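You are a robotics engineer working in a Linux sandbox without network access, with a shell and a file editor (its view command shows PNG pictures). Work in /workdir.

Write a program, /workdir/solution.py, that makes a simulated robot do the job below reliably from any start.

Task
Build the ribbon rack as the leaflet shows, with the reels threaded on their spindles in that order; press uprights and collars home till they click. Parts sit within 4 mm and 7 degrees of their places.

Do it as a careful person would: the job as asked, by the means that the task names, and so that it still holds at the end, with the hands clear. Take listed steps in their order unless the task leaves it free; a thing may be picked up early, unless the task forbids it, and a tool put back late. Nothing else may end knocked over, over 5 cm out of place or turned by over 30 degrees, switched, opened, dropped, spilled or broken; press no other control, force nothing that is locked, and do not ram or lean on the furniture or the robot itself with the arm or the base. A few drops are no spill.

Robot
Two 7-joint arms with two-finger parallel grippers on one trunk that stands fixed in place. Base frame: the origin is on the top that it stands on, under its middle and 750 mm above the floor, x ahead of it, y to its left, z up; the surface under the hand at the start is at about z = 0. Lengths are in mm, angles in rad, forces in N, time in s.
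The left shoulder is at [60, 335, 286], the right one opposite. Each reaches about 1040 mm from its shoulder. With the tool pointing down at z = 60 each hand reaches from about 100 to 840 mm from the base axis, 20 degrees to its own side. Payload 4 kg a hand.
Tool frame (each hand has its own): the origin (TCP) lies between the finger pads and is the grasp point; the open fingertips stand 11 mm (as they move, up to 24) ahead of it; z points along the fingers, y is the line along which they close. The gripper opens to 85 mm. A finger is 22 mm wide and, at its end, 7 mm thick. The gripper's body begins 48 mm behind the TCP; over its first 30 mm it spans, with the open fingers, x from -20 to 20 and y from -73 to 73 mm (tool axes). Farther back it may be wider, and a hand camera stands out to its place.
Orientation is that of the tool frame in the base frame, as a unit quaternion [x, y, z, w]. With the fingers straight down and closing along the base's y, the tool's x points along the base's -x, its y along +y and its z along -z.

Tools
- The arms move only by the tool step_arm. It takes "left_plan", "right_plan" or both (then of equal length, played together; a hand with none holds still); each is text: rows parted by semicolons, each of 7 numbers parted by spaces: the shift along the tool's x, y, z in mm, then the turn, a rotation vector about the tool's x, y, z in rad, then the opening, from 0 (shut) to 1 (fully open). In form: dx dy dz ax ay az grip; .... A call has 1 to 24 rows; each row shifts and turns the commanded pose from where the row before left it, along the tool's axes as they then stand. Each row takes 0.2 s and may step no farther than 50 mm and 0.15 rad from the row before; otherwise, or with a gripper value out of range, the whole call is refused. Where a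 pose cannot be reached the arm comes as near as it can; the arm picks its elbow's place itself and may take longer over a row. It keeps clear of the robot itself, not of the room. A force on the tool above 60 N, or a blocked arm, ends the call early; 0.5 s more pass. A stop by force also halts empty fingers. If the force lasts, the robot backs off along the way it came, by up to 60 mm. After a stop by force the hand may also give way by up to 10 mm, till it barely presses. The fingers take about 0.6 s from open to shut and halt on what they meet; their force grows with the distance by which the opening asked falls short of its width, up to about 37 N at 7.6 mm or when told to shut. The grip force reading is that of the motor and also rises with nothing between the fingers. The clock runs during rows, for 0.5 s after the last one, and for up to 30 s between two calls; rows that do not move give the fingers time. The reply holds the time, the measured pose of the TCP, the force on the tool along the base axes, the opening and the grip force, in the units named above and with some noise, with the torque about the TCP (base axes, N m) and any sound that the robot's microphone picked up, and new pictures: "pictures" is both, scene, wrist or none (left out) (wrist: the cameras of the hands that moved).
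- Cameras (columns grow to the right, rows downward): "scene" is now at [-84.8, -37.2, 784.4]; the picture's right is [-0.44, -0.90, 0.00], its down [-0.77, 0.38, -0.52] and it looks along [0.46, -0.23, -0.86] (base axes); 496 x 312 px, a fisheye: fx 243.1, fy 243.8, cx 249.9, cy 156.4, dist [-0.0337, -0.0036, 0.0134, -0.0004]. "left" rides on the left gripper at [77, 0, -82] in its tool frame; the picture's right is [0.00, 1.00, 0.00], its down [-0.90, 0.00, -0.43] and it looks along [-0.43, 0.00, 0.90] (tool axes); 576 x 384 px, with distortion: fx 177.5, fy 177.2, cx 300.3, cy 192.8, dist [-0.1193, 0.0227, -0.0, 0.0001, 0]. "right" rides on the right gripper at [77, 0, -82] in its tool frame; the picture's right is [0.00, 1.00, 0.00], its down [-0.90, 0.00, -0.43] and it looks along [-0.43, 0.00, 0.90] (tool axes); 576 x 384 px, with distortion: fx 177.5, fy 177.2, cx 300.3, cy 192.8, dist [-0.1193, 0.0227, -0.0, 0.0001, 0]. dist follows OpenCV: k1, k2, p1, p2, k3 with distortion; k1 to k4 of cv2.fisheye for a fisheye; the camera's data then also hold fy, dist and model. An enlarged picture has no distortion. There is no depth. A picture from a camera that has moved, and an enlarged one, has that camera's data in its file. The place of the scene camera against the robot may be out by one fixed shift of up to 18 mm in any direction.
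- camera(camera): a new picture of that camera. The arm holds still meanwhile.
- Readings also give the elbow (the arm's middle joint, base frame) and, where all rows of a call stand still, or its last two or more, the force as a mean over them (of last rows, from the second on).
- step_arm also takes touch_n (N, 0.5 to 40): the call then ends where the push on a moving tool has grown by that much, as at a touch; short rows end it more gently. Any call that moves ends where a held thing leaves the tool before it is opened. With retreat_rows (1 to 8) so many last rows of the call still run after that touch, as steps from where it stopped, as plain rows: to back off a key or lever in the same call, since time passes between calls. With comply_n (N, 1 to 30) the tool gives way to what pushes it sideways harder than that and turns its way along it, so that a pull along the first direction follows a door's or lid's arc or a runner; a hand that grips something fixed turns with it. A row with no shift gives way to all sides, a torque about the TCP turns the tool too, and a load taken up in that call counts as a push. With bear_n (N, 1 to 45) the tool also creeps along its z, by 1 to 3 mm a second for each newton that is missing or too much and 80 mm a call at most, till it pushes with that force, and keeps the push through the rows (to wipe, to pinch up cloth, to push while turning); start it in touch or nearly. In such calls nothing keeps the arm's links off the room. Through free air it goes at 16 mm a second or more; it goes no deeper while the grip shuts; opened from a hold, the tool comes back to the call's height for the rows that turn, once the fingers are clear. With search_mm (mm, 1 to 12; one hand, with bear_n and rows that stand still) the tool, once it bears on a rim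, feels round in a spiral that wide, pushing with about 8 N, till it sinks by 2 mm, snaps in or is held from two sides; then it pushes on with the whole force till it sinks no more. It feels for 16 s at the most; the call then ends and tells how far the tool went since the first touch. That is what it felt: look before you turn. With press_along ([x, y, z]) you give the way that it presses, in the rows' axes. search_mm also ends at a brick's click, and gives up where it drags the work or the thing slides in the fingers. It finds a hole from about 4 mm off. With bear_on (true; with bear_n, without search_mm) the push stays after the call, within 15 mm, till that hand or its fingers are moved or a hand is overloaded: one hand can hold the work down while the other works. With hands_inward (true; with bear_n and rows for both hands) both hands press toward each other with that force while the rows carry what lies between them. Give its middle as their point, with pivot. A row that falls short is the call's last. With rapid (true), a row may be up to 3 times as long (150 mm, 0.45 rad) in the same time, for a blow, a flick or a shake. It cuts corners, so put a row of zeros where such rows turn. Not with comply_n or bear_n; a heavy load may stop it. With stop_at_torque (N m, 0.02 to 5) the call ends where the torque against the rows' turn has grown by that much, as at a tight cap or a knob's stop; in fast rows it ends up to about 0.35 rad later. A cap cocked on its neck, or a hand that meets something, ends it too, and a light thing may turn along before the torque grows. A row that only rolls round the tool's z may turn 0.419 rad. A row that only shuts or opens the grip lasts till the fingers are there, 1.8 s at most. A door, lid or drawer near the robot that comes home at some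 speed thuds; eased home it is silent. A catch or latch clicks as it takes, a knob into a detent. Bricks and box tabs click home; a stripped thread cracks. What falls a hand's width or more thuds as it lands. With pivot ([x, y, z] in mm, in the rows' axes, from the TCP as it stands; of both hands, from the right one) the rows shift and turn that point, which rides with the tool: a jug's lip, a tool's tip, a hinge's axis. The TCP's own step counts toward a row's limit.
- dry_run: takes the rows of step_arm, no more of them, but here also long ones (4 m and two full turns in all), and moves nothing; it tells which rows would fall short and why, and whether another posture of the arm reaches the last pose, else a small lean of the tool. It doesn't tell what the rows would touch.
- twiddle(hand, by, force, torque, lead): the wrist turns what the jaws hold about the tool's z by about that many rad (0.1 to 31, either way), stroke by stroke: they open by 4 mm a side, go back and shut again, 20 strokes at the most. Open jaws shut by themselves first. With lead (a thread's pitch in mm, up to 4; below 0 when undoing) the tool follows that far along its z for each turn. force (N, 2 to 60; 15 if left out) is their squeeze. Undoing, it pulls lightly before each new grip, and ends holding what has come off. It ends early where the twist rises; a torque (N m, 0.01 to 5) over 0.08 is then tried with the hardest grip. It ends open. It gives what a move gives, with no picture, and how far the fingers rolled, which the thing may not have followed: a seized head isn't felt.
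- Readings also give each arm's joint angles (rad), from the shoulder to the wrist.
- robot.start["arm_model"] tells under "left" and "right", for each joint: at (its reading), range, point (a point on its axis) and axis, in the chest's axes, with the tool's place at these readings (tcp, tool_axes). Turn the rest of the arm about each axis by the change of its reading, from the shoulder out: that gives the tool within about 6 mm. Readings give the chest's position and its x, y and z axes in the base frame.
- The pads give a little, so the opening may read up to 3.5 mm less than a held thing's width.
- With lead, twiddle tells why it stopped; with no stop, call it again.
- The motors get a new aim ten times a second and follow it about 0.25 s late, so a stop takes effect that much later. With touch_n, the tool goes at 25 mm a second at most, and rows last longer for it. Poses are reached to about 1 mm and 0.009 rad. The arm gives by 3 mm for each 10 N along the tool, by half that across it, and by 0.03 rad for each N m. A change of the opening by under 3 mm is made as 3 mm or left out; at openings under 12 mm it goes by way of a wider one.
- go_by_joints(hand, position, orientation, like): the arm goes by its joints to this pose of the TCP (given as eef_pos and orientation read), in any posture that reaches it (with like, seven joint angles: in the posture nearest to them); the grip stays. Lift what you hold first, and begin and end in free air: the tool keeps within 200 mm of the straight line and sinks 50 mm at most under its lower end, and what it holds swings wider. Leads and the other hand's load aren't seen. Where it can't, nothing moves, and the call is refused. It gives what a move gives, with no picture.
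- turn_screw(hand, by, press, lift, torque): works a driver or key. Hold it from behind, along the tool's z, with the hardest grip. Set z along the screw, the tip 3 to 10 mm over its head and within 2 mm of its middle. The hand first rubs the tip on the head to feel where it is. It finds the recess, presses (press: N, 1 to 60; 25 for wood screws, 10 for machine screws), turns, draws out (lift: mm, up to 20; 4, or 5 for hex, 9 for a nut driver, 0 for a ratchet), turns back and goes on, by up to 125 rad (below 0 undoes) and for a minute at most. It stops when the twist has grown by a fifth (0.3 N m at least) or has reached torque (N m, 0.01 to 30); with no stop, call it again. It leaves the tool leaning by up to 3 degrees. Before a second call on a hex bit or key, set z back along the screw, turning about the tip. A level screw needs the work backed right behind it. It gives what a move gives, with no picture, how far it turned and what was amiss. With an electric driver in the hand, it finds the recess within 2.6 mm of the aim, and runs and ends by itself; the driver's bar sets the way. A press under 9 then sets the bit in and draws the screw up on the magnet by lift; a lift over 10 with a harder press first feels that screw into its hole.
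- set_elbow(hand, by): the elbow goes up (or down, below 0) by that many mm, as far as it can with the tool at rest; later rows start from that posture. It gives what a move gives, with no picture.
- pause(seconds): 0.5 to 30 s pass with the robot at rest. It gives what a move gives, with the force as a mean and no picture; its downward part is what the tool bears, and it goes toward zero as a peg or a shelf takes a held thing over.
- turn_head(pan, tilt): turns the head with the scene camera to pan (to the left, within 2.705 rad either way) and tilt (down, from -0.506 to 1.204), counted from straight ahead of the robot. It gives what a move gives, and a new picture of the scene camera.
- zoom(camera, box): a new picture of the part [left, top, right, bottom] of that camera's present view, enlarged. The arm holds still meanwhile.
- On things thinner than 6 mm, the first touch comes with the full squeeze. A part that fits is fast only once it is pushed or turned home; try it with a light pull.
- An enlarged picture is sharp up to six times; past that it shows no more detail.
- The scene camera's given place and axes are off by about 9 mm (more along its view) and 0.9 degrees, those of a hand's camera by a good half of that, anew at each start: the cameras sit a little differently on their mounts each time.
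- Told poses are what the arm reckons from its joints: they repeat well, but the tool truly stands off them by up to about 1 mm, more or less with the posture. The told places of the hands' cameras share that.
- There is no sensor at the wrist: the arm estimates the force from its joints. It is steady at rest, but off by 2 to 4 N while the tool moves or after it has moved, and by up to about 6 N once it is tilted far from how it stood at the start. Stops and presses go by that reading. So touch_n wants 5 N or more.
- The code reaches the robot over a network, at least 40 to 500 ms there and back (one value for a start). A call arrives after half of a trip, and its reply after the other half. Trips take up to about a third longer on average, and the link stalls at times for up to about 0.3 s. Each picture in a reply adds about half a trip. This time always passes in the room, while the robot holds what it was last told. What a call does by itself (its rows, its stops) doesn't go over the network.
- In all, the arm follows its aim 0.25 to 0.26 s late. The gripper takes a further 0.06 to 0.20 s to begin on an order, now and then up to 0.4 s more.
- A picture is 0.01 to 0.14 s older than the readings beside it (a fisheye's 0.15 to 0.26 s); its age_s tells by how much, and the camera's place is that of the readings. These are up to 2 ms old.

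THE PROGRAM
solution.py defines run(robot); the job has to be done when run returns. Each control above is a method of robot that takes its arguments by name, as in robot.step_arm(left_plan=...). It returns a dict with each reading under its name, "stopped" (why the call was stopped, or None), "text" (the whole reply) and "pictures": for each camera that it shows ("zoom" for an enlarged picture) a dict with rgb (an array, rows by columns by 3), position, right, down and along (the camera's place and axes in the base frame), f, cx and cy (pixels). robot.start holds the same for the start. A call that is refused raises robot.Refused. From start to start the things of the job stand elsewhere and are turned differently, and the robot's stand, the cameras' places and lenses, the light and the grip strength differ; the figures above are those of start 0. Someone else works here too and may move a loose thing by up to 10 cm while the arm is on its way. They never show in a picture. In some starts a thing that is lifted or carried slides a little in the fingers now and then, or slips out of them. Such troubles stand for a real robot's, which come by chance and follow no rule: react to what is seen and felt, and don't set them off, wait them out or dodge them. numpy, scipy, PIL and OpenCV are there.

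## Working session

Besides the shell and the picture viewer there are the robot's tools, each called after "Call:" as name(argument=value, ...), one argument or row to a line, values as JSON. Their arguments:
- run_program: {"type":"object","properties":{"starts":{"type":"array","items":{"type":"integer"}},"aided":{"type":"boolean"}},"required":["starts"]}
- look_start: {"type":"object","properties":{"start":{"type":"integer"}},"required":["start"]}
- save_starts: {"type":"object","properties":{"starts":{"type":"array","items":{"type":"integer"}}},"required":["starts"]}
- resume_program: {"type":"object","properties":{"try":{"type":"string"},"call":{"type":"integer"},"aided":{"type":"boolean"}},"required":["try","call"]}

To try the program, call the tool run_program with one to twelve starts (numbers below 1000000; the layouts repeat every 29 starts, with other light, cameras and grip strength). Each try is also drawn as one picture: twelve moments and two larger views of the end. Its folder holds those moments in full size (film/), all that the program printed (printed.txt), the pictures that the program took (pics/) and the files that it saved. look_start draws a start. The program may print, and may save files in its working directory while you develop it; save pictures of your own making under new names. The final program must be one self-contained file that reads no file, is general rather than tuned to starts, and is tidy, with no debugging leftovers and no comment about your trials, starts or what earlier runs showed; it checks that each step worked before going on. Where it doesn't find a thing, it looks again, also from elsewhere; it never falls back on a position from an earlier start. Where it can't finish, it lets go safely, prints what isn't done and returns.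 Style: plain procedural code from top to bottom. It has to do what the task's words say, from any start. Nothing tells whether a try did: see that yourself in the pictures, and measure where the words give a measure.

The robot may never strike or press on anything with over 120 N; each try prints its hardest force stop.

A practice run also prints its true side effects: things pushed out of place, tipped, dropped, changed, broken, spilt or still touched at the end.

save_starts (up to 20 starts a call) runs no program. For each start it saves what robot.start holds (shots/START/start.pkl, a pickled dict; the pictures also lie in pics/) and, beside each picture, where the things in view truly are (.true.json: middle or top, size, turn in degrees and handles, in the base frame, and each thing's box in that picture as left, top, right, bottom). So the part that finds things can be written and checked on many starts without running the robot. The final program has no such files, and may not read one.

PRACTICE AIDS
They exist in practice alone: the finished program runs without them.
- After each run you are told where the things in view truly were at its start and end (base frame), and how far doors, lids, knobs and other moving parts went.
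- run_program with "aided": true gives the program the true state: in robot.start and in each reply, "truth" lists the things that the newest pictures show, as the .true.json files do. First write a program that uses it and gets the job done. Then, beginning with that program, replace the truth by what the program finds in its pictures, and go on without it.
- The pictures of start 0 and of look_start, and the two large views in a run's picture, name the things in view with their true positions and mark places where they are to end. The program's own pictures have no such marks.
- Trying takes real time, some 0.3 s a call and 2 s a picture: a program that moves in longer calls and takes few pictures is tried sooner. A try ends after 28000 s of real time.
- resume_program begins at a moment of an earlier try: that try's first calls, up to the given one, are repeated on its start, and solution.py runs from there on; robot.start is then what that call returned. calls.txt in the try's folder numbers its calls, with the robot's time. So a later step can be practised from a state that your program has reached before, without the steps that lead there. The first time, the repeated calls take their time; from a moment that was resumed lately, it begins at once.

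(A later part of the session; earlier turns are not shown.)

View /tmp/m.png

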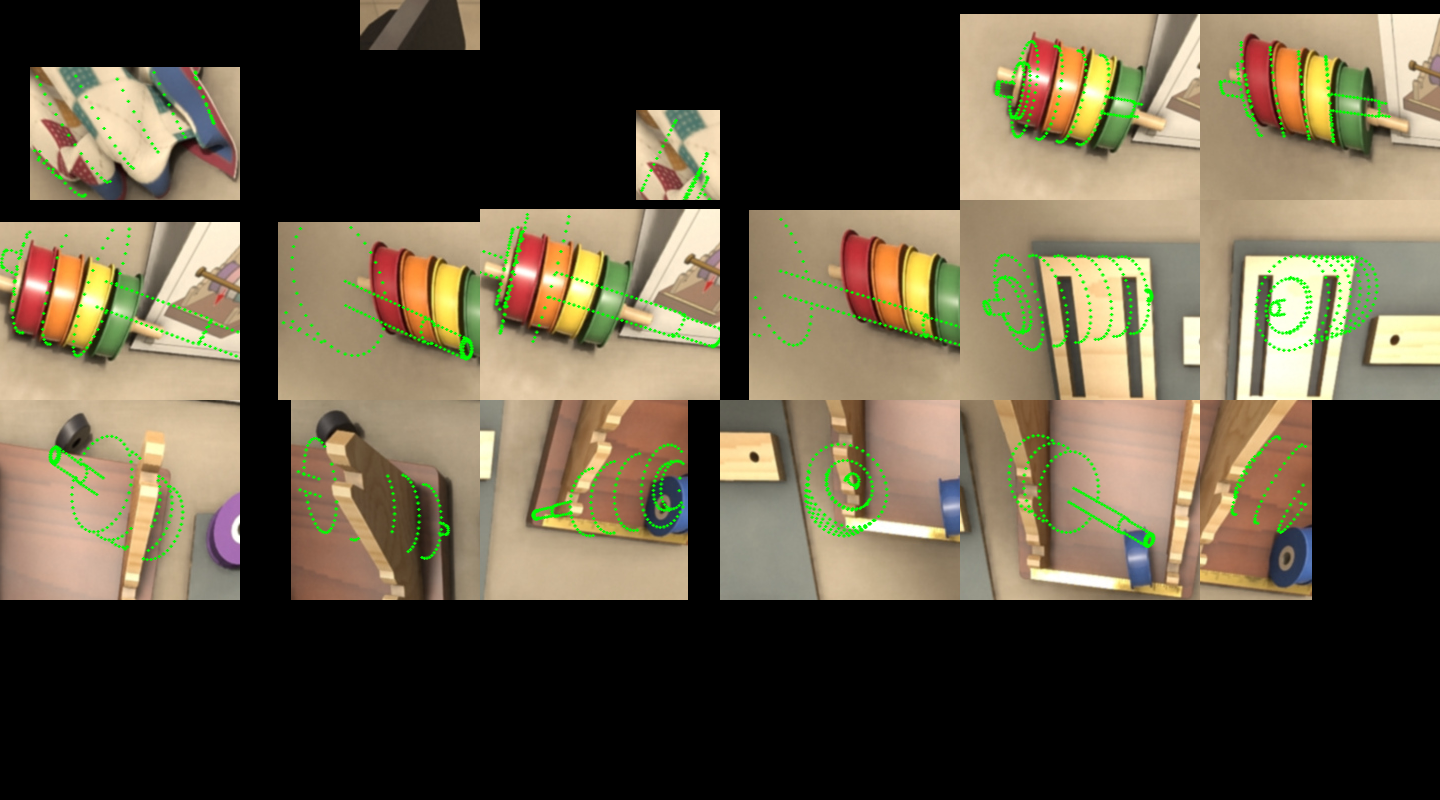

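```bash
cd /workdir; wc -l src/*; cat src/db_search.py
```

```text
   388 src/a_shapes.py
   231 src/b_motion.py
   322 src/c_vision.py
   121 src/d_look.py
   116 src/da_survey.py
   257 src/db_search.py
   163 src/e_handle.py
   400 src/f_steps.py
   114 src/g_main.py
    97 src/z_dev.py
  2209 total
def settled(part, ray):
    """The part's pose, slid along the line of sight till it rests on the table or on other parts."""
    skin = placed(part['pose'], part['shape']['skin'])

    def free(up):
        moves = [up * ray + (x, y, 0) for x in (0, -4, 4) for y in (0, -4, 4)]
        return skin[:, 2].min() + up > 0 and any(all(distance_to(other, skin + move) > 0 for other in PARTS.values() if other is not part) for move in moves)

    was_free = free(0)
    for up in np.arange(0, 14, 0.5) * (-1 if was_free else 1):
        if free(up) != was_free:
            return shifted(part['pose'], up * ray)
    return part['pose']


def colour_of(view, part):
    """Hue, saturation and brightness."""
    middle = middle_of(part['shape'])
    points = placed(part['pose'], middle + 0.75 * (part['shape']['skin'] - middle))
    rgb = np.median(sample(view['rgb'], pixels(view, points)), axis=0)
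    return cv2.cvtColor(np.float32([[rgb]]) / 255, cv2.COLOR_RGB2HSV)[0, 0]


def colour_gap(colour, kind):
    if kind not in COLOURS:
        return 0.0
    return np.hypot(abs(chroma(*colour[:2]) - chroma(*COLOURS[kind][:2])), 0.4 * (colour[2] - COLOURS[kind][2]))


def has_its_colours(view, part):
    if part['kind'] in THREADED:
        return colour_share(part, [view], part['pose'][None]) > 0.3 or part['pose'][2, 2] > 0.95
    return colour_gap(colour_of(view, part), part['kind']) < 0.3


def sightings(kind, views, on_side, height, count):
    """What may be loose parts of this kind, with their middles at about this height."""
    shape = shape_of(kind)
    sides = (90, -90) if kind == 'upright' else (90,)
    turns = [spun(Z, yaw) @ spun(Y, side) for side in sides for yaw in range(0, 360, 3)] if on_side else [pose()]
    turns = [each @ pose(-middle_of(shape)) for each in turns]
    top, scale = 0 if on_side else shape['high'][2], 2.5 if kind == 'upright' else 1.5
    rough = [(score, shifted(frame, height * Z), view) for view in views
             for score, frame in matches(view, shape, turns, height + top, scale, count, 20)]
    taken = [placed(part['pose'], middle_of(part['shape'])) for part in PARTS.values() if part['on'] is None and is_small(part)]
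    found = []
    for _, frame, view in sorted(rough, key=lambda each: -each[0]):
        middle = placed(frame, middle_of(shape))
        if len(found) < count and all(np.hypot(*(middle - other)[:2]) > 15 for other in taken):
            taken.append(middle)
            part = new_part('sighting', kind, frame)
            ray = line_of_sight(view, part)
            part['pose'], share = fit_loose(part, [view], ray)
            seen = len(edges_in(view, part, part['pose'])) / len(edges_from(eye_pose(view)[:3, 3], shape, part['pose']))
            found.append({'share': share * seen ** 0.2, 'colour': colour_of(view, part), 'ray': ray, 'rough': frame,
                          'part': part, 'view': view})
    return found


def look_closely(part, ray):
    """Fits a part to two close pictures from either side. Returns whether they bear out its shape and colour."""
    spot = pose(placed(part['pose'], middle_of(part['shape'])) * (1, 1, 0), bench_axes()[:3, :3])
    views = [view for x, y in ((-80, 50), (80, 10)) for view in look_down(spot @ pose((x, y, 0)), [outline_of(part)], 200, 25)]
    if not views:
        return False
    part['pose'] = fit_loose(part, views, ray)[0]
    check_part(part, views)
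    merits = [fit(part, [view], freedom(2, 0.5), 2.0)[1] - colour_gap(colour_of(view, part), part['kind']) for view in views]
    return np.mean(merits) > GOOD_FIT - 0.1


def search(kinds, views, on_side, height):
    """Looks for the lost parts of these kinds, which have about the same shape, and tells them apart by colour."""
    lost = [part for part in LOST.values() if part['kind'] in kinds]
    found = sightings(lost[0]['kind'], views, on_side, height, len(lost) + 5) if lost else []
    while lost and found:
        merit = np.array([[each['share'] - colour_gap(each['colour'], part['kind']) for each in found] for part in lost])
        i, j = np.unravel_index(merit.argmax(), merit.shape)
        part, sighting = lost[i], found.pop(j)
        if merit[i, j] < 0.4:
            break
        if part['kind'] in UPPER_REELS + LOWER_REELS and not on_side:
            top = sighting['part']['pose'] @ pose(sighting['part']['shape']['high'] * Z)
            part['pose'] = top @ pose(-part['shape']['high'] * Z)
            part['pose'] = settled(part, sighting['ray'])
            sure = merit[i, j] > GOOD_FIT and check_part(part, [sighting['view']])
        else:
            part['pose'] = sighting['rough']
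            sure = look_closely(part, sighting['ray'])
        if sure:
            find(lost.pop(i), settled(part, sighting['ray']), None)


def edge_volume(views, grid, directions):
    """For each direction and each point of the grid: how well the views bear out an edge there that no known part has."""
    volume = np.zeros((len(directions), *grid.shape[:-1]), np.float32)
    for view in views:
        spots, scale = pixels(view, grid), view['f'] / np.linalg.norm(eye_pose(view)[:3, 3] - grid.mean((0, 1, 2)))
        field = sample(np.pad(edge_field(view['rgb'], 1.5 * scale)[1:-1, 1:-1], ((1, 1), (1, 1), (0, 0))), spots)
        slopes = np.stack([pixels(view, grid + step) - spots for step in np.eye(3)], -1).astype(np.float32)
        for i, direction in enumerate(directions.astype(np.float32)):
            volume[i] += (field * across_doubled(unit(slopes @ direction))).sum(-1) / len(views)
    points = grid.reshape(-1, 3)
    room = np.min([points[:, 2]] + [distances_to(part, points) for part in PARTS.values()], 0).reshape(grid.shape[:-1])
    return np.where(room < -6, np.float32(-0.3), maximum_filter(volume * (room > 3), (1, 2, 2, 2)))


def tumbled(part):
    """Turns about the part's middle that cover the ways in which it may lean or stand."""
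    if part['kind'] == 'upright':
        angles = product(range(0, 360, 8), range(-16, 17, 8), range(-88, 89, 8))
    elif is_disc(part):
        angles = product(range(0, 360, 12), [0], range(0, 91, 10))
    else:
        angles = product(range(0, 360, 6), [0], range(0, 139, 6))
    return [spun(Z, yaw) @ spun(X, pitch) @ spun(Y, lean) @ pose(-middle_of(part['shape'])) for yaw, pitch, lean in angles]


def fallen_guesses(part, views, spot, count):
    """The poses, with the part's middle round this spot, whose edges agree best with the views."""
    step, rim, size = (3.0, 11, (27, 27, 24)) if is_disc(part) else (5.0, 20, (53, 53, 26))
    corner = np.r_[spot[:2] - step * (size[0] // 2), 0]
    grid = corner + step * (np.moveaxis(np.indices(np.add(size, 2 * rim)), 0, -1) - rim)
    directions = unit(np.array([way for way in product(range(-2, 3), repeat=3) if way > (0, 0, 0) and np.gcd.reduce(way) == 1]))
    volume, found = edge_volume(views, grid, directions), []
    for frame in tumbled(part):
        edges = np.vstack([edges_from(eye_pose(view)[:3, 3] - spot, part['shape'], frame) for view in views])
        edges = edges[np.linspace(0, len(edges) - 1, 70).astype(int)]
        cells = np.round(placed(frame, edges[:, :3]) / step).astype(int) + rim
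        ways = np.abs(edges[:, 3:] @ frame[:3, :3].T @ directions.T).argmax(1)
        score = np.zeros(size, np.float32)
        for way, (x, y, z) in zip(ways, cells):
            score += volume[way, x:x + size[0], y:y + size[1], z:z + size[2]]
        found.append((score.max(), shifted(frame, corner + step * np.array(np.unravel_index(score.argmax(), size)))))
    return distinct(part, [frame for _, frame in sorted(found, key=lambda each: -each[0])], count, 14)


def colour_spot(view, colours):
    """How clearly the view shows a patch of these colours that is no known thing, and where that is on the bench."""
    small = cv2.resize(view['rgb'], None, fx=1 / 6, fy=1 / 6, interpolation=cv2.INTER_AREA)
    spots, eye = 6 * np.argwhere(np.ones(small.shape[:2]))[:, ::-1] + 2.5, eye_pose(view)[:3, 3]
    known = [(part['shape'], part['pose']) for part in PARTS.values() if is_small(part) or part['kind'] == 'leaflet']
    known.append((fingers_shape(view['opening']), view['tool']))
    free = ~np.any([hidden_by(*thing, on_plane(view, spots, 0), eye, 2) for thing in known], 0).reshape(small.shape[:2])
    blur, score = (10 if len(colours) == 1 else 26) * view['f'] / eye[2] / 6, 1.0
    for colour in colours:
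        match = colour_match(small, colour) ** 3 * free
        if colour in ('white', 'collar'):
            match *= np.exp(-((small.max(2) / 255 - (colour == 'white') * 0.8 - 0.15) / 0.2) ** 2)
        score = score * np.maximum(0, cv2.GaussianBlur(match, (0, 0), blur) - cv2.GaussianBlur(match, (0, 0), 3 * blur))
    return score.max(), on_plane(view, spots[score.argmax()], 30)[0]


def coloured_guesses(part, views, view):
    """The poses of threaded reels, along the line on which this view shows their colours, that suit the views best."""
    spot, reels = colour_spot(view, THREADED[part['kind']])[1], THREADED[part['kind']]
    middle = np.mean([reel_seat(colour)[:3, 3] for colour in reels], 0)
    frames = [pose(spot + (eye_pose(view)[:3, 3] - spot) * t - middle) for t in np.linspace(0, 0.3, 12)]
    for count, shift, degrees, keep in ((12000, 10, 180, 60), (4000, 6, 10, 30), (3000, 3, 4, 100)):
        frames = jolted(part, frames, count, shift, degrees)
        frames = frames[above_ground(part, frames)]
        frames = frames[np.argsort(-colour_share(part, views, frames))[:keep]]
    return distinct(part, frames, 4, 12)


def fit_fallen(part, views, guesses):
    """Fits a part that may lean or stand anyhow, from rough guesses. Returns its pose and the share borne out."""
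    fits = [(part['pose'], 0.0)]
    for guess in guesses:
        closer = best_guesses(dict(part, pose=guess), views, jolted(part, guess, 2000, 3.5, 3))
        frame, share = best_fit(part, views, freedom(6, 6), closer, 4.0)
        seen = sum(len(edges_in(view, part, frame)) for view in views)
        whole = sum(len(edges_from(eye_pose(view)[:3, 3], part['shape'], frame)) for view in views)
        fits.append((frame, share * (seen / whole) ** 0.3))
    return max(fits, key=lambda found: found[1])


def look_about(spot, size):
    """Three close pictures, from different sides, of what lies this far round the spot."""
    spot = pose(spot * (1, 1, 0), bench_axes()[:3, :3])
    region = placed(spot, block(-size, size, -size, size, 10, 70))
    return [view for x, y in ((-85, 30), (0, -50), (85, 30)) for view in look_down(spot @ pose((x, y, 0)), [region], 225)]


def search_by_colours(part, views):
    """Looks for lost threaded reels wherever the views show their colours."""
    reels = THREADED[part['kind']]
    rough = coloured_guesses(part, views, max(views, key=lambda view: colour_spot(view, reels)[0]))[0]
    views = look_about(centre_of(dict(part, pose=rough)), 75) if colour_share(part, views, rough[None]) > 0.35 else []
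    if views:
        guesses = coloured_guesses(part, views, max(views, key=lambda view: colour_spot(view, reels)[0]))
        frame, share = fit_fallen(part, views, [rough] + guesses)
        if share > GOOD_FIT and colour_share(part, views, frame[None]) > 0.4:
            find(part, frame, None)


def search_near(part, spots):
    """Looks closely round these spots for a lost part that may lean on something or stand on its rim."""
    for spot in spots:
        views = look_about(spot, 65 if is_disc(part) else 110)
        if len(views) > 1:
            frame, share = fit_fallen(part, views, fallen_guesses(part, views, spot, 12))
            if share > GOOD_FIT and any(has_its_colours(view, dict(part, pose=frame)) for view in views):
                find(part, frame, None)
                return


def colour_spots(views, colour):
    """The few spots at which the views show this colour best."""
    spots = []
    for score, spot in sorted((colour_spot(view, [colour]) for view in views), key=lambda found: -found[0]):
        if score > 0.05 and all(np.linalg.norm(spot - other) > 30 for other in spots):
            spots.append(spot)
    return spots[:3]


def is_shown(part, views, reach=8.0):
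    """Whether the views that see most of the part bear it out; its pose is put right where it has clearly moved."""
    counts = [len(edges_in(view, part, part['pose'])) * view['f'] for view in views]
    for i in np.argsort(counts)[:-4:-1]:
        frame, share = refit(part, [views[i]], reach) if counts[i] > 0.4 * max(counts) else (None, 0)
        if share > proof_for(part) and has_its_colours(views[i], dict(part, pose=frame)):
            corners = outline_of(part)
            if np.abs(outline_of(dict(part, pose=frame)) - corners)[:, :2].max() > 6:
                move_part(part, frame)
            return True
    return False


def take_stock():
    """Looks over the whole bench: which parts are still where they were, and where the others are."""
    views = look_round(STATE['rounds'])
    STATE['rounds'] += 1
    for part in list(PARTS.values()):
        bare = not any(other['on'] is part for other in PARTS.values())
        if part['kind'] in ('base', 'rack', 'tray', 'mat') and not is_shown(part, views):
            is_shown(part, views, 110)
        elif is_small(part) and bare and part['on'] in (None, PARTS['tray'], PARTS.get('rack')) and not is_shown(part, views):
            lose(part)
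    for part in list(LOST.values()):
        for on, seat in part.get('seats', ()):
            trial = dict(part, pose=on['pose'] @ seat, on=on)
            vacant = on['name'] in PARTS and all(gap(trial['pose'], other['pose'])[0] > 8 for other in PARTS.values())
            if vacant and is_shown(trial, views) and gap(trial['pose'], on['pose'] @ seat)[0] < 10:
                find(part, trial['pose'], on)
                break
    for part in [part for part in LOST.values() if part['kind'] in THREADED]:
        search_by_colours(part, views)
    search(['upright'], views, True, 22)
    search(UPPER_REELS + LOWER_REELS, views, False, 18)
    for kind, on_side, height in (('spindle', True, 16), ('bar', True, 15), ('collar', False, 11)):
        search([kind], views, on_side, height)
    for part in list(LOST.values()):
        if is_disc(part):
            search_near(part, colour_spots(views, part['kind']))
        elif part['kind'] not in THREADED and 'taken_from' in part:
            search_near(part, [part['last_seen']])
```

```bash
cd /workdir; cat src/g_main.py src/z_dev.py; cat mk.py; cat devdrop.py
```

```text
# ---------------------------------------------------------------- the job

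def begin(robot):
    start = robot.start
    STATE.update(robot=robot, reply=start, chest=np.array(start['chest position']), clicks=0, rounds=0,
                 arms={hand: {key: np.array(value) for key, value in model.items()} for hand, model in start['arm_model'].items()})
    STATE['shoulders'] = {hand: STATE['chest'] + model['point'][1] for hand, model in STATE['arms'].items()}
    for hand in ('left', 'right'):
        lens = start['pictures'][hand]
        HANDS[hand] = {'aim': tool_pose(hand), 'axes': tool_pose(hand)[:3, :3], 'grip': 1.0, 'held': None, 'lens': lens,
                       'correction': np.eye(4), 'mount': inverse(tool_pose(hand)) @ camera_of(lens)}


def get_bearings():
    """Finds the large things, and learns from the base how the cameras sit on the hands."""
    for hand in HANDS:
        rise(hand, HIGH - HANDS[hand]['aim'][2, 3])
        park(hand)
    views = find_bench()
    tray = PARTS['tray']
    for i in (0, 1):
        add_part(f'upright {i + 1}', 'upright', tray['pose'] @ pose((*HOLDER_SLOTS[i], HOLDER_TOP)), tray)
        add_part(f'spindle {i + 1}', 'spindle', tray['pose'] @ stand_seats()[i], tray)
    for name in (*UPPER_REELS, *LOWER_REELS, 'bar', 'collar 1', 'collar 2'):
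        lose(new_part(name, name.split()[0], pose()))
    LOST['bar']['seats'] = [(tray, pose(CRADLE) @ spun(Y, 90))]
    for hand in ('left', 'right'):
        park(other_hand(hand))
        calibrate(hand)
    for name in ('tray', 'mat', 'leaflet'):
        if name in PARTS:
            move_part(PARTS[name], refit(PARTS[name], views, 16)[0])


def join(name, members):
    """From now on these parts count as one, which lies as the first of them does."""
    for member in members:
        del PARTS[member['name']]
    return add_part(name, name, members[0]['pose'], members[0]['on'])


def remaining(kind):
    return [name for name, part in (*PARTS.items(), *LOST.items()) if part['kind'] == kind]


def set_uprights():
    base, heel = PARTS['base'], pose((0, SLOT_Y + 50, BASE_TOP - 12))
    way = [pose((0, y, z)) @ heel @ spun(X, -tilt) @ inverse(heel)
           for y, z, tilt in ((-3.5, 22, 6), (-3.5, 6, 6), (1.5, 6, 6), (1, 6, 0))]
    uprights = [attempt(fill, place_on(base, seat, way, 5, click=True), [f'upright {number}'], ('right', 'left'))
                for number, seat in zip((1, 2), upright_seats()[::-1])]
    join('rack', [base, *uprights])


def stand_spindle():
    """Stands a spindle in the stand's inner hole, with room all round it, and returns it."""
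    tray = PARTS['tray']
    place = place_on(tray, stand_seats()[0], [pose(26 * Z)], 6)
    foot = placed(tray['pose'] @ place['seat'], (0, 0, 30))
    names = sorted(remaining('spindle'), key=lambda name: distance_to(PARTS[name], [foot], 500) if name in PARTS else 1e3)
    spindle = fill(place, names[:1], ('right', 'left'))
    for part in list(PARTS.values()):
        skin = placed(part['pose'], part['shape']['skin'])
        if part is not spindle and is_small(part) and distance_to(spindle, skin[skin[:, 2] > STAND_TOP + 8], 70) < 65:
            lay_aside(part)
    return spindle


def make_roll(name):
    """Threads the reels on a spindle and locks them with a collar."""
    spindle = attempt(stand_spindle)
    members = [spindle]
    for colour in ROLLS[name]:
        depth = SPINDLE_TIP - reel_seat(colour)[2, 3] + reel_width(colour) / 2
        place = place_on(spindle, shifted(reel_seat(colour), 2 * Z), [pose((depth + 7) * Z)], 4, aside=55)
        members.append(attempt(fill, place, [colour], ('left', 'right')))
        members[-1]['pose'] = spindle['pose'] @ reel_seat(colour)
    place = place_on(spindle, pose((0, 0, SHOULDER + 5)), [pose(34 * Z)], 15, aside=40, click=True)
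    join(name, [*members, attempt(fill, place, remaining('collar'), ('right', 'left'))])


def lay_in_rack(name):
    notch, middle, way = {'upper roll': (UPPER_NOTCH, 74.6, [(0, 0, 40)]),
                          'lower roll': (LOWER_NOTCH, 74.6, [(0, -14, 55), (0, 0, 6)]),
                          'bar': (BAR_NOTCH, 0, [(0, -10, 40), (0, 0, 6)])}[name]
    attempt(fill, place_on(PARTS['rack'], notch_seat(notch, middle), [pose(stop) for stop in way], 4), [name], ('right', 'left'))


def check_rack():
    """Looks the rack over, and lays back in whatever has come out of its notches."""
    take_stock()
    for name in (*ROLLS, 'bar'):
        lay_in_rack(name)


def run(robot):
    begin(robot)
    steps = [('finding the parts', get_bearings), ('taking stock', take_stock), ('setting the uprights', set_uprights)]
    for name in ROLLS:
        steps += [(f'threading the {name}', make_roll, name), (f'laying in the {name}', lay_in_rack, name)]
    steps += [('laying in the bar', lay_in_rack, 'bar'), ('the last look', check_rack)]
    try:
        while steps:
            steps[0][1](*steps[0][2:])
            del steps[0]
        print('The rack is built.')
    except (Trouble, robot.Refused) as trouble:
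        print(f"Stopped, because {trouble}. Not done: {', '.join(step[0] for step in steps)}.")
    try:
        free_hands()
        for hand in HANDS:
            park(hand)
    except (Trouble, robot.Refused) as trouble:
        print(f'The hands are not parked: {trouble}.')


# ================================================================ development only
import pickle, time, traceback, os
np.set_printoptions(precision=1, suppress=True, linewidth=200)
LOG = []; SHEET = []; CASES = []; CALLS = [0]
def log(*a): LOG.append(f"[{CALLS[0]} t{STATE['reply']['t']}] " + ' '.join(str(x) for x in a))
class Counting:
    def __init__(s, r): s.r = r; s.start = r.start; s.Refused = r.Refused
    def __getattr__(s, n):
        def f(**k):
            CALLS[0] += 1; r = getattr(s.r, n)(**k)
            if 'left_eef_pos' in r:
                h = k.get('hand') or ('left' if 'left_plan' in k else 'right')
                snd = [l for l in r['text'].split('\n') if not l.startswith(('t:', 'left', 'right', 'chest', 'head'))]
                opts = {a: b for a, b in k.items() if 'plan' not in a and a != 'hand'} if n == 'step_arm' else ''
                LOG.append(f"  {CALLS[0]} {n} {h} {k.get(h+'_plan','').count(';')+1}r {opts or ''} t{r['t']} p{r[h+'_eef_pos']} e{np.array(r[h+'_eef_pos'])-HANDS[h]['aim'][:3,3]} F{r[h+'_wrist_force']} w{r[h+'_gripper_width']} q{np.array(r[h+'_joint angles'])} {' '.join(snd)[:200]}")
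            return r
        return f
def draw(view, part, frame, text):
    im = np.ascontiguousarray(np.clip(view['rgb'], 0, 255).astype(np.uint8))
    for u, v in pixels(view, placed(frame, edges_in(view, part, frame)[:, :3])): cv2.circle(im, (int(u * 16), int(v * 16)), 14, (0, 255, 0), -1, cv2.LINE_AA, 4)
    cv2.putText(im, text, (3, 15), 0, 0.5, (0, 255, 255), 1)
    return im
def state_now():
    return {'PARTS': {n: {k: (v['name'] if k == 'on' and v else v) for k, v in p.items() if k not in ('shape', 'taken_from', 'seats')} for n, p in PARTS.items()},
            'HANDS': {h: {k: (v['name'] if k == 'held' and v else v) for k, v in s.items() if k != 'lens'} for h, s in HANDS.items()},
            'arms': STATE['arms'], 'shoulders': STATE['shoulders'], 'chest': STATE['chest'], 'calls': CALLS[0],
            'reply': {k: v for k, v in STATE['reply'].items() if k not in ('pictures', 'truth', 'arm_model')}}
PICS = []
def keep_case(tag, name=None, views=()):
    ids = []
    for v in views:
        if 'id' not in v:
            v['id'] = len(PICS); PICS.append(dict({k: x for k, x in v.items() if k != 'brass'}, rgb=cv2.imencode('.jpg', np.clip(v['rgb'] + .5, 0, 255).astype(np.uint8), [1, 97, cv2.IMWRITE_JPEG_SAMPLING_FACTOR, cv2.IMWRITE_JPEG_SAMPLING_FACTOR_444])[1]))
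        ids.append(v['id'])
    CASES.append(dict(state_now(), tag=tag, name=name, views=ids)); return len(CASES) - 1
def note(n, tag, part, before, frame, share, views):
    m = move_between(before, frame)
    text = f"{len(SHEET)} k{n} c{CALLS[0]} {tag} {part['name']} {share:.2f} d{m[:3]} r{np.degrees(m[3:])}"
    log('fit', text, 'at', frame[:3, 3])
    view = max(views, key=lambda v: len(edges_in(v, part, frame)))
    SHEET.append(cv2.imencode('.jpg', draw(view, part, frame, text)[..., ::-1], [1, 88])[1])
_refit, _check_held, _best_fit, _look_round, _find_bench, _choose_grip, _fit_camera = refit, check_held, best_fit, look_round, find_bench, choose_grip, fit_camera
LAST = {}
def best_fit(part, views, *a, **k):
    LAST['fit'] = r = _best_fit(part, views, *a, **k); LAST['views'] = views; return r
def refit(part, views, *a):
    n = keep_case('refit', part['name'], views); r = _refit(part, views, *a); note(n, 'rest', part, part['pose'], *r, views); return r
def check_held(hand):
    part = HANDS[hand]['held']; before = part['pose']; state = state_now(); r = _check_held(hand)
    n = keep_case('held', part['name'], LAST['views']); CASES[n].update(state); note(n, 'held', part, before, *LAST['fit'], LAST['views']); return r
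def look_round(*a):
    r = _look_round(*a); log('look_round case', keep_case('round', None, r), len(r)); return r
def find_bench():
    r = _find_bench(); log('bench case', keep_case('bench', None, r), {n: (p['pose'][:2, 3], round(yaw_of(p['pose']))) for n, p in PARTS.items()}); return r
def fit_camera(hand, part, views):
    n = keep_case('camera', hand, views); r = _fit_camera(hand, part, views); m = move_between(np.eye(4), HANDS[hand]['correction']); log('camera', n, hand, r, m[:3], np.degrees(m[3:]) * 10); return r
def choose_grip(part, place, hands):
    n = keep_case('grip', part['name']); CASES[n]['place'] = dict(place, on=place['on']['name']); t = time.process_time()
    h, g = _choose_grip(part, place, hands); log('grip case', n, part['name'], h, 'pitch', round(angle_between(g[:3, 2], -Z)), 'z', round(g[2, 3]), 'cpu', round(time.process_time() - t, 1)); return h, g
_look_closely, _look_down, _take_stock = look_closely, look_down, take_stock
def look_down(*a):
    r = _look_down(*a); LAST['down'] = LAST.get('down', []) + r; return r
def look_closely(part, ray):
    LAST['down'] = []; before = part['pose']; state = state_now(); r = _look_closely(part, ray)
    n = keep_case('close', part['name'], LAST['down']); CASES[n].update(state, ray=ray, before=before, kind=part['kind'])
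    for v in LAST['down']: note(n, 'close', part, before, part['pose'], fit(part, [v], freedom(2, 0.5), 2.0)[1], [v]); log('colour', colour_of(v, part) * (1, 100, 100))
    log('close', part['name'], r, len(LAST['down'])); return r
def take_stock():
    _take_stock(); log('stock', keep_case('stock'), 'LOST', list(LOST), {n: (placed(p['pose'], middle_of(p['shape'])).round().tolist(), round(angle_between(p['pose'][:3, 2], Z))) for n, p in PARTS.items() if is_small(p)})
_fit_fallen = fit_fallen
def fit_fallen(part, views, guesses):
    n = keep_case('fallen', part['name'], views); CASES[n].update(kind=part['kind'], spot=part.get('last_seen')); r = _fit_fallen(part, views, guesses)
    for v in views: note(n, 'fallen', part, r[0], *r, [v])
    return r
DROPS = {}
_travel = travel
def travel(hand, goal):
    part = HANDS[hand]['held']
    if part is not None and DROPS.get(part['name']) is not None:
        f = DROPS.pop(part['name']); found = route(hand, reading(hand, 'joint angles'), HANDS[hand]['aim'], goal, opening_now(hand), load_of(hand))
        play(hand, found[0][:max(1, round(f * len(found[0])))]); log('TEST DROP', part['name'], f, centre_of(part)); print('test drop', part['name'], centre_of(part).round())
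        set_opening(hand, grip_width(part) + 14); set_opening(hand, 0)
    return _travel(hand, goal)
_init = Trouble.__init__
def _logged(s, *a): log('TROUBLE', *a); _init(s, *a)
Trouble.__init__ = _logged
_run = globals().get('run')
def run(robot):
    robot = Counting(robot); t0 = time.time()
    try: dev(robot)
    except Exception:
        print(traceback.format_exc()[-600:]); print('\n'.join(l[:200] for l in LOG[-2:]))
    finally:
        print('cpu', round(time.process_time()))
        open('log.txt', 'w').write('\n'.join(LOG)); pickle.dump(SHEET, open('sheet.pkl', 'wb')); pickle.dump((CASES, PICS), open('cases.pkl', 'wb'))
import sys,glob
# mk.py devfile | final
fs=sorted(glob.glob('src/[a-z]*_*.py'))
if sys.argv[1]=='final': s='\n\n'.join(open(f).read() for f in fs[:-1])
else: s='\n\n'.join(open(f).read() for f in fs)+'\n'+open(sys.argv[1]).read()
open('solution.py','w').write(s); compile(s,'s','exec'); print(len(s.splitlines()),'lines',[f[4:] for f in fs])
def dev(robot):
    rng = np.random.default_rng(int(abs(robot.start['left_eef_pos'][0]) * 10) + SEED)
    for name, p in CHANCE.items():
        f = rng.choice([rng.uniform(0.1, 0.4), rng.uniform(0.1, 1.0)])
        if rng.uniform() < p: DROPS[name] = f
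    _run(robot)
SEED = 0
CHANCE = {'upright 1': 0.0, 'upright 2': 0.0, 'upper roll': 1.0, 'lower roll': 1.0, 'bar': 1.0}
```

```bash
cd /workdir; cat src/a_shapes.py
```

```text
"""Builds the ribbon rack of the leaflet.

Every part has a model (convex pieces and edges). The hand cameras find the parts, the models are fitted
to the pictures, and grips and paths are chosen so that hand and arm keep clear of all that is known.
Lengths are in mm. Poses are 4 x 4 matrices in the base frame. Round parts have their axis along z.
"""
from contextlib import contextmanager, suppress
from functools import lru_cache
from itertools import product

import cv2
import numpy as np
from scipy.ndimage import maximum_filter
from scipy.optimize import least_squares, linprog
from scipy.spatial import ConvexHull
from scipy.spatial.transform import Rotation

# The leaflet. Rack axes: x to the right as seen from the brass rule, y to the back, z up.
UPPER_REELS = ('red', 'orange', 'yellow', 'green', 'blue')      # from the flange on, which lies to the left
LOWER_REELS = ('purple', 'pink', 'white', 'teal')
ROLLS = {'upper roll': UPPER_REELS, 'lower roll': LOWER_REELS}  # spindles with their reels and collars
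OPEN_ROLLS = {f'spindle with reels up to {reels[i]}': reels[:i + 1] for reels in ROLLS.values() for i in range(len(reels))}
THREADED = {**ROLLS, **OPEN_ROLLS}
COLOURS = {'red': (358, 0.63, 0.7), 'orange': (26, 0.72, 0.8), 'yellow': (48, 0.63, 0.88), 'green': (106, 0.39, 0.55),
           'blue': (220, 0.5, 0.62), 'purple': (283, 0.4, 0.6), 'pink': (350, 0.31, 0.88), 'white': (40, 0.06, 0.9),
           'teal': (173, 0.48, 0.56), 'collar': (35, 0.1, 0.3), 'spindle': (35, 0.42, 0.78), 'bar': (40, 0.68, 0.56)}
BASE_TOP, SLOT_X, SLOT_Y = 24.0, 65.8, 3.15
UPPER_NOTCH, LOWER_NOTCH, BAR_NOTCH = (51.0, 94.8), (-11.7, 44.8), (-58.5, 25.8)    # (y, z) of the axes
FLANGE_LOW, FLANGE_HIGH, SHOULDER, SPINDLE_TIP = 16.0, 21.0, 123.3, 149.0           # along the spindle

# The parts tray: two slots with the uprights, a stand with a hole for each spindle, and a cradle for the bar.
MAT_TOP, HOLDER_TOP, STAND_TOP = 8.0, 21.0, 25.0
HOLDER_SLOTS = ((-35.0, 57.0), (-95.0, 57.0))
STAND_HOLES = ((35.0, 60.0), (95.0, 60.0))
CRADLE = (0.0, -110.0, 24.0)

UPRIGHT_OUTLINE = (
    (-75, 0), (-75, 34.3), (-71.8, 39.2), (-66.3, 39.2), (-63.2, 34.3), (-63.2, 21.8), (-53.8, 21.8),
    (-53.8, 34.3), (-50.3, 39.2), (-45.3, 39.2), (-24.6, 58), (-19.4, 58), (-16.3, 53), (-16.3, 40.8),
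    (-7.1, 40.8), (-7.1, 53), (-3.7, 58), (1.3, 58), (38.2, 108), (43.1, 108), (46.3, 103), (46.3, 90.8),
    (55.6, 90.8), (55.6, 103), (58.9, 108), (63.9, 108), (75, 93.4), (75, 0), (53.1, 0), (53.1, -12),
    (-46.9, -12), (-46.9, 0))

WORK_AREA = np.array(((20.0, -680.0), (820.0, 680.0)))
SPARE_OPENING, TIGHT_OPENING, LIFT, HIGH = 12.0, 5.0, 30.0, 345.0
GOOD_FIT = 0.65     # the share of a part's edges that a picture has to bear out

X, Y, Z = np.eye(3)
STATE = {}      # the robot, its last reply and its arm model
HANDS = {}      # for each hand: commanded pose, opening, held part, camera correction
PARTS = {}      # for each part found: name, shape, pose, and the part that it sits in
LOST = {}       # the parts that have to be looked for


class Trouble(Exception):
    """A step did not work out."""


class NoWay(Trouble):
    """No grip gets a part to its place from where it lies."""


# ---------------------------------------------------------------- poses

def turn(vector):
    return cv2.Rodrigues(np.array(vector, float))[0]


def turn_of(matrix):
    return Rotation.from_matrix(matrix).as_rotvec()


def pose(place=(0, 0, 0), axes=None):
    result = np.eye(4)
    result[:3, 3] = place
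    if axes is not None:
        result[:3, :3] = axes
    return result


def spun(axis, degrees):
    return pose(axes=turn(np.radians(degrees) * np.asarray(axis)))


def inverse(frame):
    return pose(-frame[:3, 3] @ frame[:3, :3], frame[:3, :3].T)


def placed(frame, points):
    return np.asarray(points, float) @ frame[:3, :3].T + frame[:3, 3]


def shifted(frame, by):
    return pose(by) @ frame


def unit(vector):
    return vector / (np.linalg.norm(vector, axis=-1, keepdims=True) + 1e-12)


def angle_between(a, b):
    return np.degrees(np.arccos(np.clip(unit(a) @ unit(b), -1, 1)))


def pointed(frame, axis):
    """The frame, turned the shortest way till its z lies along axis."""
    about = np.cross(frame[:3, 2], unit(axis))
    angle = np.arctan2(np.linalg.norm(about), frame[:3, 2] @ unit(axis))
    return pose(frame[:3, 3], turn(angle * unit(about + 1e-9 * frame[:3, 0])) @ frame[:3, :3])


def gap(a, b):
    """Distance and angle (degrees) between two poses."""
    return np.linalg.norm(a[:3, 3] - b[:3, 3]), np.degrees(np.linalg.norm(turn_of(a[:3, :3].T @ b[:3, :3])))


def yaw_of(frame):
    return np.degrees(np.arctan2(frame[1, 0], frame[0, 0]))


def downward(yaw, pitch=0, roll=0):
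    """Fingers down; at yaw 0 the camera is on the robot's side, and pitch swings the fingers towards it."""
    return spun(Z, yaw) @ spun(Y, 180 + pitch) @ spun(X, roll)


# ---------------------------------------------------------------- shapes

def block(x0, x1, y0, y1, z0, z1):
    return np.array([(x, y, z) for x in (x0, x1) for y in (y0, y1) for z in (z0, z1)], float)


def slab(outline, half):
    return np.array([(x, y, z) for x in (-half, half) for y, z in outline], float)


def ring(radius, z, count, middle=(0, 0)):
    """Edge samples of a circle: rows of place and direction."""
    t = np.arange(count) * 2 * np.pi / count
    return np.c_[middle[0] + radius * np.cos(t), middle[1] + radius * np.sin(t), z + 0 * t, -np.sin(t), np.cos(t), 0 * t]


def drum(radius, z0, z1):
    return np.vstack([ring(radius, z, 16)[:, :3] for z in (z0, z1)])


def line(a, b, spacing=5.0, margin=1.5):
    """Edge samples of a straight edge."""
    a, b = np.array(a, float), np.array(b, float)
    length = np.linalg.norm(b - a)
    count = max(1, round((length - 2 * margin) / spacing))
    along = margin + (np.arange(count) + 0.5) * (length - 2 * margin) / count
    return np.c_[a + along[:, None] * unit(b - a), np.tile(unit(b - a), (count, 1))]


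def rectangle(x0, x1, y0, y1, z, spacing=5.0, margin=1.5):
    corners = ((x0, y0, z), (x1, y0, z), (x1, y1, z), (x0, y1, z))
    return np.vstack([line(corners[i - 1], corners[i], spacing, margin) for i in range(4)])


def skin_of(corners, spacing):
    """Points spread over the surface of a convex piece."""
    points = []
    for a, b, c in corners[ConvexHull(corners).simplices]:
        n = int(max(np.linalg.norm(b - a), np.linalg.norm(c - a), np.linalg.norm(c - b)) / spacing * 1.5) + 1
        points += [a + (b - a) * i / n + (c - a) * j / n for i in range(n + 1) for j in range(n + 1 - i)]
    points = np.vstack([corners, points])
    return points[np.unique(np.round(points / spacing), axis=0, return_index=True)[1]]


def make_shape(pieces, edges=(), rods=(), spacing=5.0):
    """A shape: convex pieces as planes, points on its skin, sharp edges, and rods (radius, z0, z1) with outlines."""
    faces = [np.unique(np.round(ConvexHull(piece).equations, 5), axis=0) for piece in pieces]
    most = max(len(f) for f in faces)
    corners = np.vstack(pieces)
    return {'planes': np.array([np.vstack([f, np.repeat(f[:1], most - len(f), 0)]) for f in faces]),
            'skin': np.vstack([skin_of(piece, spacing) for piece in pieces]) if spacing else corners,
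            'edges': np.vstack([np.zeros((0, 6)), *edges]), 'rods': rods, 'pieces': pieces,
            'low': corners.min(0), 'high': corners.max(0)}


def turned_shape(rods, rings):
    return make_shape([drum(*rod) for rod in rods], [ring(*r) for r in rings], [rod for rod in rods if rod[0] < 20])


def reel_width(colour):
    return 20.0 if colour in UPPER_REELS else 25.0


def reel_seat(colour):
    """Where a reel belongs along its spindle."""
    reels = UPPER_REELS if colour in UPPER_REELS else LOWER_REELS
    return pose((0, 0, FLANGE_HIGH + (reels.index(colour) + 0.5) * reel_width(colour)))


def upright_seats():
    return [pose((x, 0, BASE_TOP)) for x in (-SLOT_X, SLOT_X)]


def stand_seats():
    return [pose((*hole, STAND_TOP - FLANGE_LOW)) for hole in STAND_HOLES]


def notch_seat(notch, middle):
    """Where a rod belongs in the rack: its axis points to the right, and this far along it is the rack's middle."""
    return pose((-middle, notch[0], BASE_TOP + notch[1])) @ spun(Y, 90)


@lru_cache(maxsize=None)
def shape_of(kind):
    if kind == 'base':
        slots = [rectangle(x - 6.6, x + 6.6, SLOT_Y - 50.5, SLOT_Y + 50.5, BASE_TOP, 4) for x in (-SLOT_X, SLOT_X)]
        rule = line((-80, -76.8, BASE_TOP + 0.3), (80, -76.8, BASE_TOP + 0.3), 6)
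        return make_shape([block(-92, 92, -88.2, 88.2, 0, BASE_TOP)],
                          [rectangle(-91.9, 91.9, -88.2, 88.2, BASE_TOP, 6, 8), *slots, rule], spacing=0)
    if kind == 'upright':
        o = UPRIGHT_OUTLINE
        pieces = [o[0:5] + ((-63.2, 0),), ((-63.2, 0), o[5], o[6], (-53.8, 0)),
                  ((-53.8, 0), *o[7:10], (-45.3, 0)), ((-45.3, 0), *o[9:13], (-16.3, 0)),
                  ((-16.3, 0), o[13], o[14], (-7.1, 0)), ((-7.1, 0), *o[15:18], (1.3, 0)),
                  ((1.3, 0), *o[17:21], (46.3, 0)), ((46.3, 0), o[21], o[22], (55.6, 0)),
                  ((55.6, 0), *o[23:28]), o[28:]]
        edges = [line((x, *o[i - 1]), (x, *o[i]), 5, 1) for x in (-6, 6) for i in range(len(o))]
        edges += [line((-6, *corner), (6, *corner), 2.5, 1) for corner in o[:28]]
        return make_shape([slab(piece, 6) for piece in pieces], edges, spacing=6)
    if kind == 'tray':
        cradles = [piece for x in (-50, 50) for piece in (block(x - 5, x + 5, -125, -95, 0, 20),
                                                          block(x - 5, x + 5, -120, -114.5, 0, 29),
                                                          block(x - 5, x + 5, -105.5, -100, 0, 29))]
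        return make_shape([block(-125, 125, -140, 140, 0, MAT_TOP), block(15, 115, 40, 80, 0, STAND_TOP),
                           block(-117, -13, -5, 125, 0, HOLDER_TOP), *cradles],
                          [rectangle(-125, 125, -140, 140, MAT_TOP, 10), rectangle(15, 115, 40, 80, STAND_TOP, 4),
                           *[ring(4.3, STAND_TOP, 14, hole) for hole in STAND_HOLES]], spacing=0)
    if kind == 'mat':
        return make_shape([block(-125, 125, -125, 125, 0, MAT_TOP)], [rectangle(-125, 125, -125, 125, MAT_TOP, 8)], spacing=0)
    if kind == 'leaflet':
        sides = [line((x, 0, 2), (x, 148, 262), 10) for x in (-211, 211)]
        return make_shape([slab(((-1, 0), (148, 262), (156, 262), (186, 0)), 211)],
                          [line((-211, 0, 2), (211, 0, 2), 10), *sides], spacing=0)
    if kind == 'spindle':
        return turned_shape(((4, 0, FLANGE_LOW), (16, FLANGE_LOW, FLANGE_HIGH), (5, FLANGE_HIGH, SHOULDER),
                             (4, SHOULDER, SPINDLE_TIP)),
                            ((3.5, 0, 14), (15.4, FLANGE_LOW, 32), (15.4, FLANGE_HIGH, 32), (4.9, SHOULDER - 0.3, 14),
                             (4, SPINDLE_TIP - 0.7, 22), (3.3, SPINDLE_TIP, 16)))
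    if kind == 'bar':
        return turned_shape(((7.6, -84, -75), (4, -75, 75), (7.6, 75, 84)),
                            [(7.3, z, 20) for z in (-84, -75, 75, 84)])
    if kind == 'collar':
        return turned_shape(((15.85, -5, 5),), [(r, z, n) for z in (-5, 5) for r, n in ((15.8, 36), (4.9, 16))])
    if kind == 'rack':
        members = [(shape_of('base'), np.zeros(3))] + [(shape_of('upright'), seat[:3, 3]) for seat in upright_seats()]
        return make_shape([piece + shift for shape, shift in members for piece in shape['pieces']],
                          [shape['edges'] + np.r_[shift, 0, 0, 0] for shape, shift in members], spacing=6)
    if kind in ROLLS:
        joints = np.linspace(FLANGE_HIGH + 2, SHOULDER - 0.3, len(ROLLS[kind]) + 1)
        return turned_shape(((4, 0, FLANGE_LOW), (16, FLANGE_LOW, FLANGE_HIGH), (27.2, joints[0], joints[-1]),
                             (15.85, SHOULDER, SHOULDER + 10), (4, SHOULDER + 10, SPINDLE_TIP)),
                            ((3.5, 0, 14), (15.4, FLANGE_LOW, 32), (15.4, FLANGE_HIGH, 32), *[(27, z, 40) for z in joints],
                             (15.8, SHOULDER, 36), (15.8, SHOULDER + 10, 36), (4, SPINDLE_TIP - 0.7, 18)))
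    if kind in OPEN_ROLLS:
        bare, reels = shape_of('spindle'), OPEN_ROLLS[kind]
        joints = FLANGE_HIGH + 1 + np.arange(len(reels) + 1) * reel_width(reels[0])
        return make_shape([*bare['pieces'], drum(27.2, joints[0], joints[-1])],
                          [bare['edges'], *[ring(27, z, 40) for z in joints]], bare['rods'])
    half = reel_width(kind) / 2
    return turned_shape(((27.2, -half, half),), [(r, z, n) for z in (-half, half) for r, n in ((27, 48), (11, 24), (5.9, 16))])


def fingertip(opening):
    """How far the fingertips stand ahead of the TCP."""
    return np.sqrt(57.5 ** 2 - (opening / 2 - 5.7) ** 2) - 33.5


@lru_cache(maxsize=None)
def hand_shape(opening):
    tip, half = fingertip(opening), opening / 2
    swing = np.arcsin(37 / 57.5) - np.arcsin((half - 5.7) / 57.5) - 0.12
    crank_y, crank_z = 30.6 + 31.7 * np.cos(swing), 31.7 * np.sin(swing) - 89
    pieces = []
    for side in ((1, 1, 1), (1, -1, 1)):
        pieces += [block(-11, 11, half, half + 7.5, tip - 38, tip) * side,
                   slab(((half + 7, tip - 6), (half + 12, tip - 6), (half + 14.5, tip - 13), (half + 14.5, tip - 40),
                         (half + 7, tip - 40)), 10) * side,
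                   slab(((half + 1, tip - 38), (half + 14.5, tip - 38), (half + 29, tip - 45), (half + 33, tip - 51),
                         (crank_y + 7, crank_z), (crank_y + 2, crank_z - 7), (30, -98), (7, -86)), 19.5) * side]
    camera = np.array([(x, y, z) for y in (-14, 14) for x, z in ((64, -91), (85, -81), (99, -110), (76, -121))], float)
    pieces += [block(-20, 20, -24, 24, -98, -48), drum(38, -200, -96), camera, block(30, 72, -8, 8, -130, -105),
               block(30, 79, -47, 47, -182, -129), block(-55, -30, -14, 14, -127, -81)]
    return make_shape(pieces, spacing=6)


def new_part(name, kind, frame, on=None):
    return {'name': name, 'kind': kind, 'shape': shape_of(kind), 'pose': frame, 'on': on, 'doubts': 0}


def add_part(name, kind, frame, on=None):
    PARTS[name] = new_part(name, kind, frame, on)
    return PARTS[name]


def release(part, on):
    part.pop('hand', None)
    part.pop('in_hand', None)
    part['on'] = on


def lose(part):
    LOST[part['name']] = PARTS.pop(part['name'], part)
    part['last_seen'] = centre_of(part)
    release(part, None)


def find(part, frame, on):
    PARTS[part['name']] = LOST.pop(part['name'])
    part.update(pose=frame, on=on, doubts=0)


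def move_part(part, frame):
    """Gives the part a new pose, and takes along what sits in it."""
    for other in PARTS.values():
        if other['on'] is part:
            move_part(other, frame @ inverse(part['pose']) @ other['pose'])
    part['pose'] = frame


def middle_of(shape):
    return (shape['low'] + shape['high']) / 2


def is_small(part):
    return part['kind'] not in ('base', 'rack', 'tray', 'mat', 'leaflet')


def is_disc(part):
    return part['kind'] in ('collar', *UPPER_REELS, *LOWER_REELS)


def centre_of(part):
    return placed(part['pose'], middle_of(part['shape']))


def is_flat(part):
    """Whether this is an upright that lies on its face or has been taken up so, by its edges."""
    if part['kind'] != 'upright':
        return False
    return abs(part['in_hand'][1, 0]) < 0.7 if 'in_hand' in part else abs(part['pose'][2, 0]) > 0.7


def grip_width(part):
    return {'upright': 70.0 if is_flat(part) else 12.0, 'spindle': 10.0, 'bar': 8.0, 'collar': 31.5}.get(part['kind'], 54.0)


def distances_to(part, points, reach=5.0):
    """The distance from each point to the part, as far as reach; below zero inside it."""
    shape, planes = part['shape'], part['shape']['planes']
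    local = placed(inverse(part['pose']), points)
    close = ((local > shape['low'] - reach) & (local < shape['high'] + reach)).all(1)
    distances = np.full(len(local), float(reach))
    distances[close] = (planes[..., :3] @ local[close].T + planes[..., 3:]).max(1).min(0)
    return distances


def distance_to(part, points, reach=25.0):
    return distances_to(part, points, reach).min(initial=reach)


def ground_under(points):
    """The height of the top that lies under each point: table, mat, tray or base."""
    heights = np.zeros(len(points))
    for part in PARTS.values():
        if not is_small(part) and part['kind'] != 'leaflet':
            local = placed(inverse(part['pose']), points)[:, :2]
            for piece in part['shape']['pieces']:
                over = ((local > piece.min(0)[:2]) & (local < piece.max(0)[:2])).all(1)
                heights[over] = np.maximum(heights[over], piece[:, 2].max())
    return heights


def hidden_by(shape, frame, points, eye, grow):
    """Which of the points the shape, grown by so much, hides from the eye."""
    planes, local = shape['planes'], inverse(frame)
    near = planes[..., :3] @ placed(local, points).T + planes[..., 3:] - grow
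    far = planes[..., :3] @ placed(local, eye)[:, None] + planes[..., 3:] - grow
    cross = near / np.where(np.abs(near - far) < 1e-9, 1e-9, near - far)
    enter = np.where(near > 0, np.where(far > 0, 2, cross), 0).max(1)
    leave = np.where((far > 0) & (near <= 0), cross, 1).min(1)
    return (enter < leave).any(0)
```

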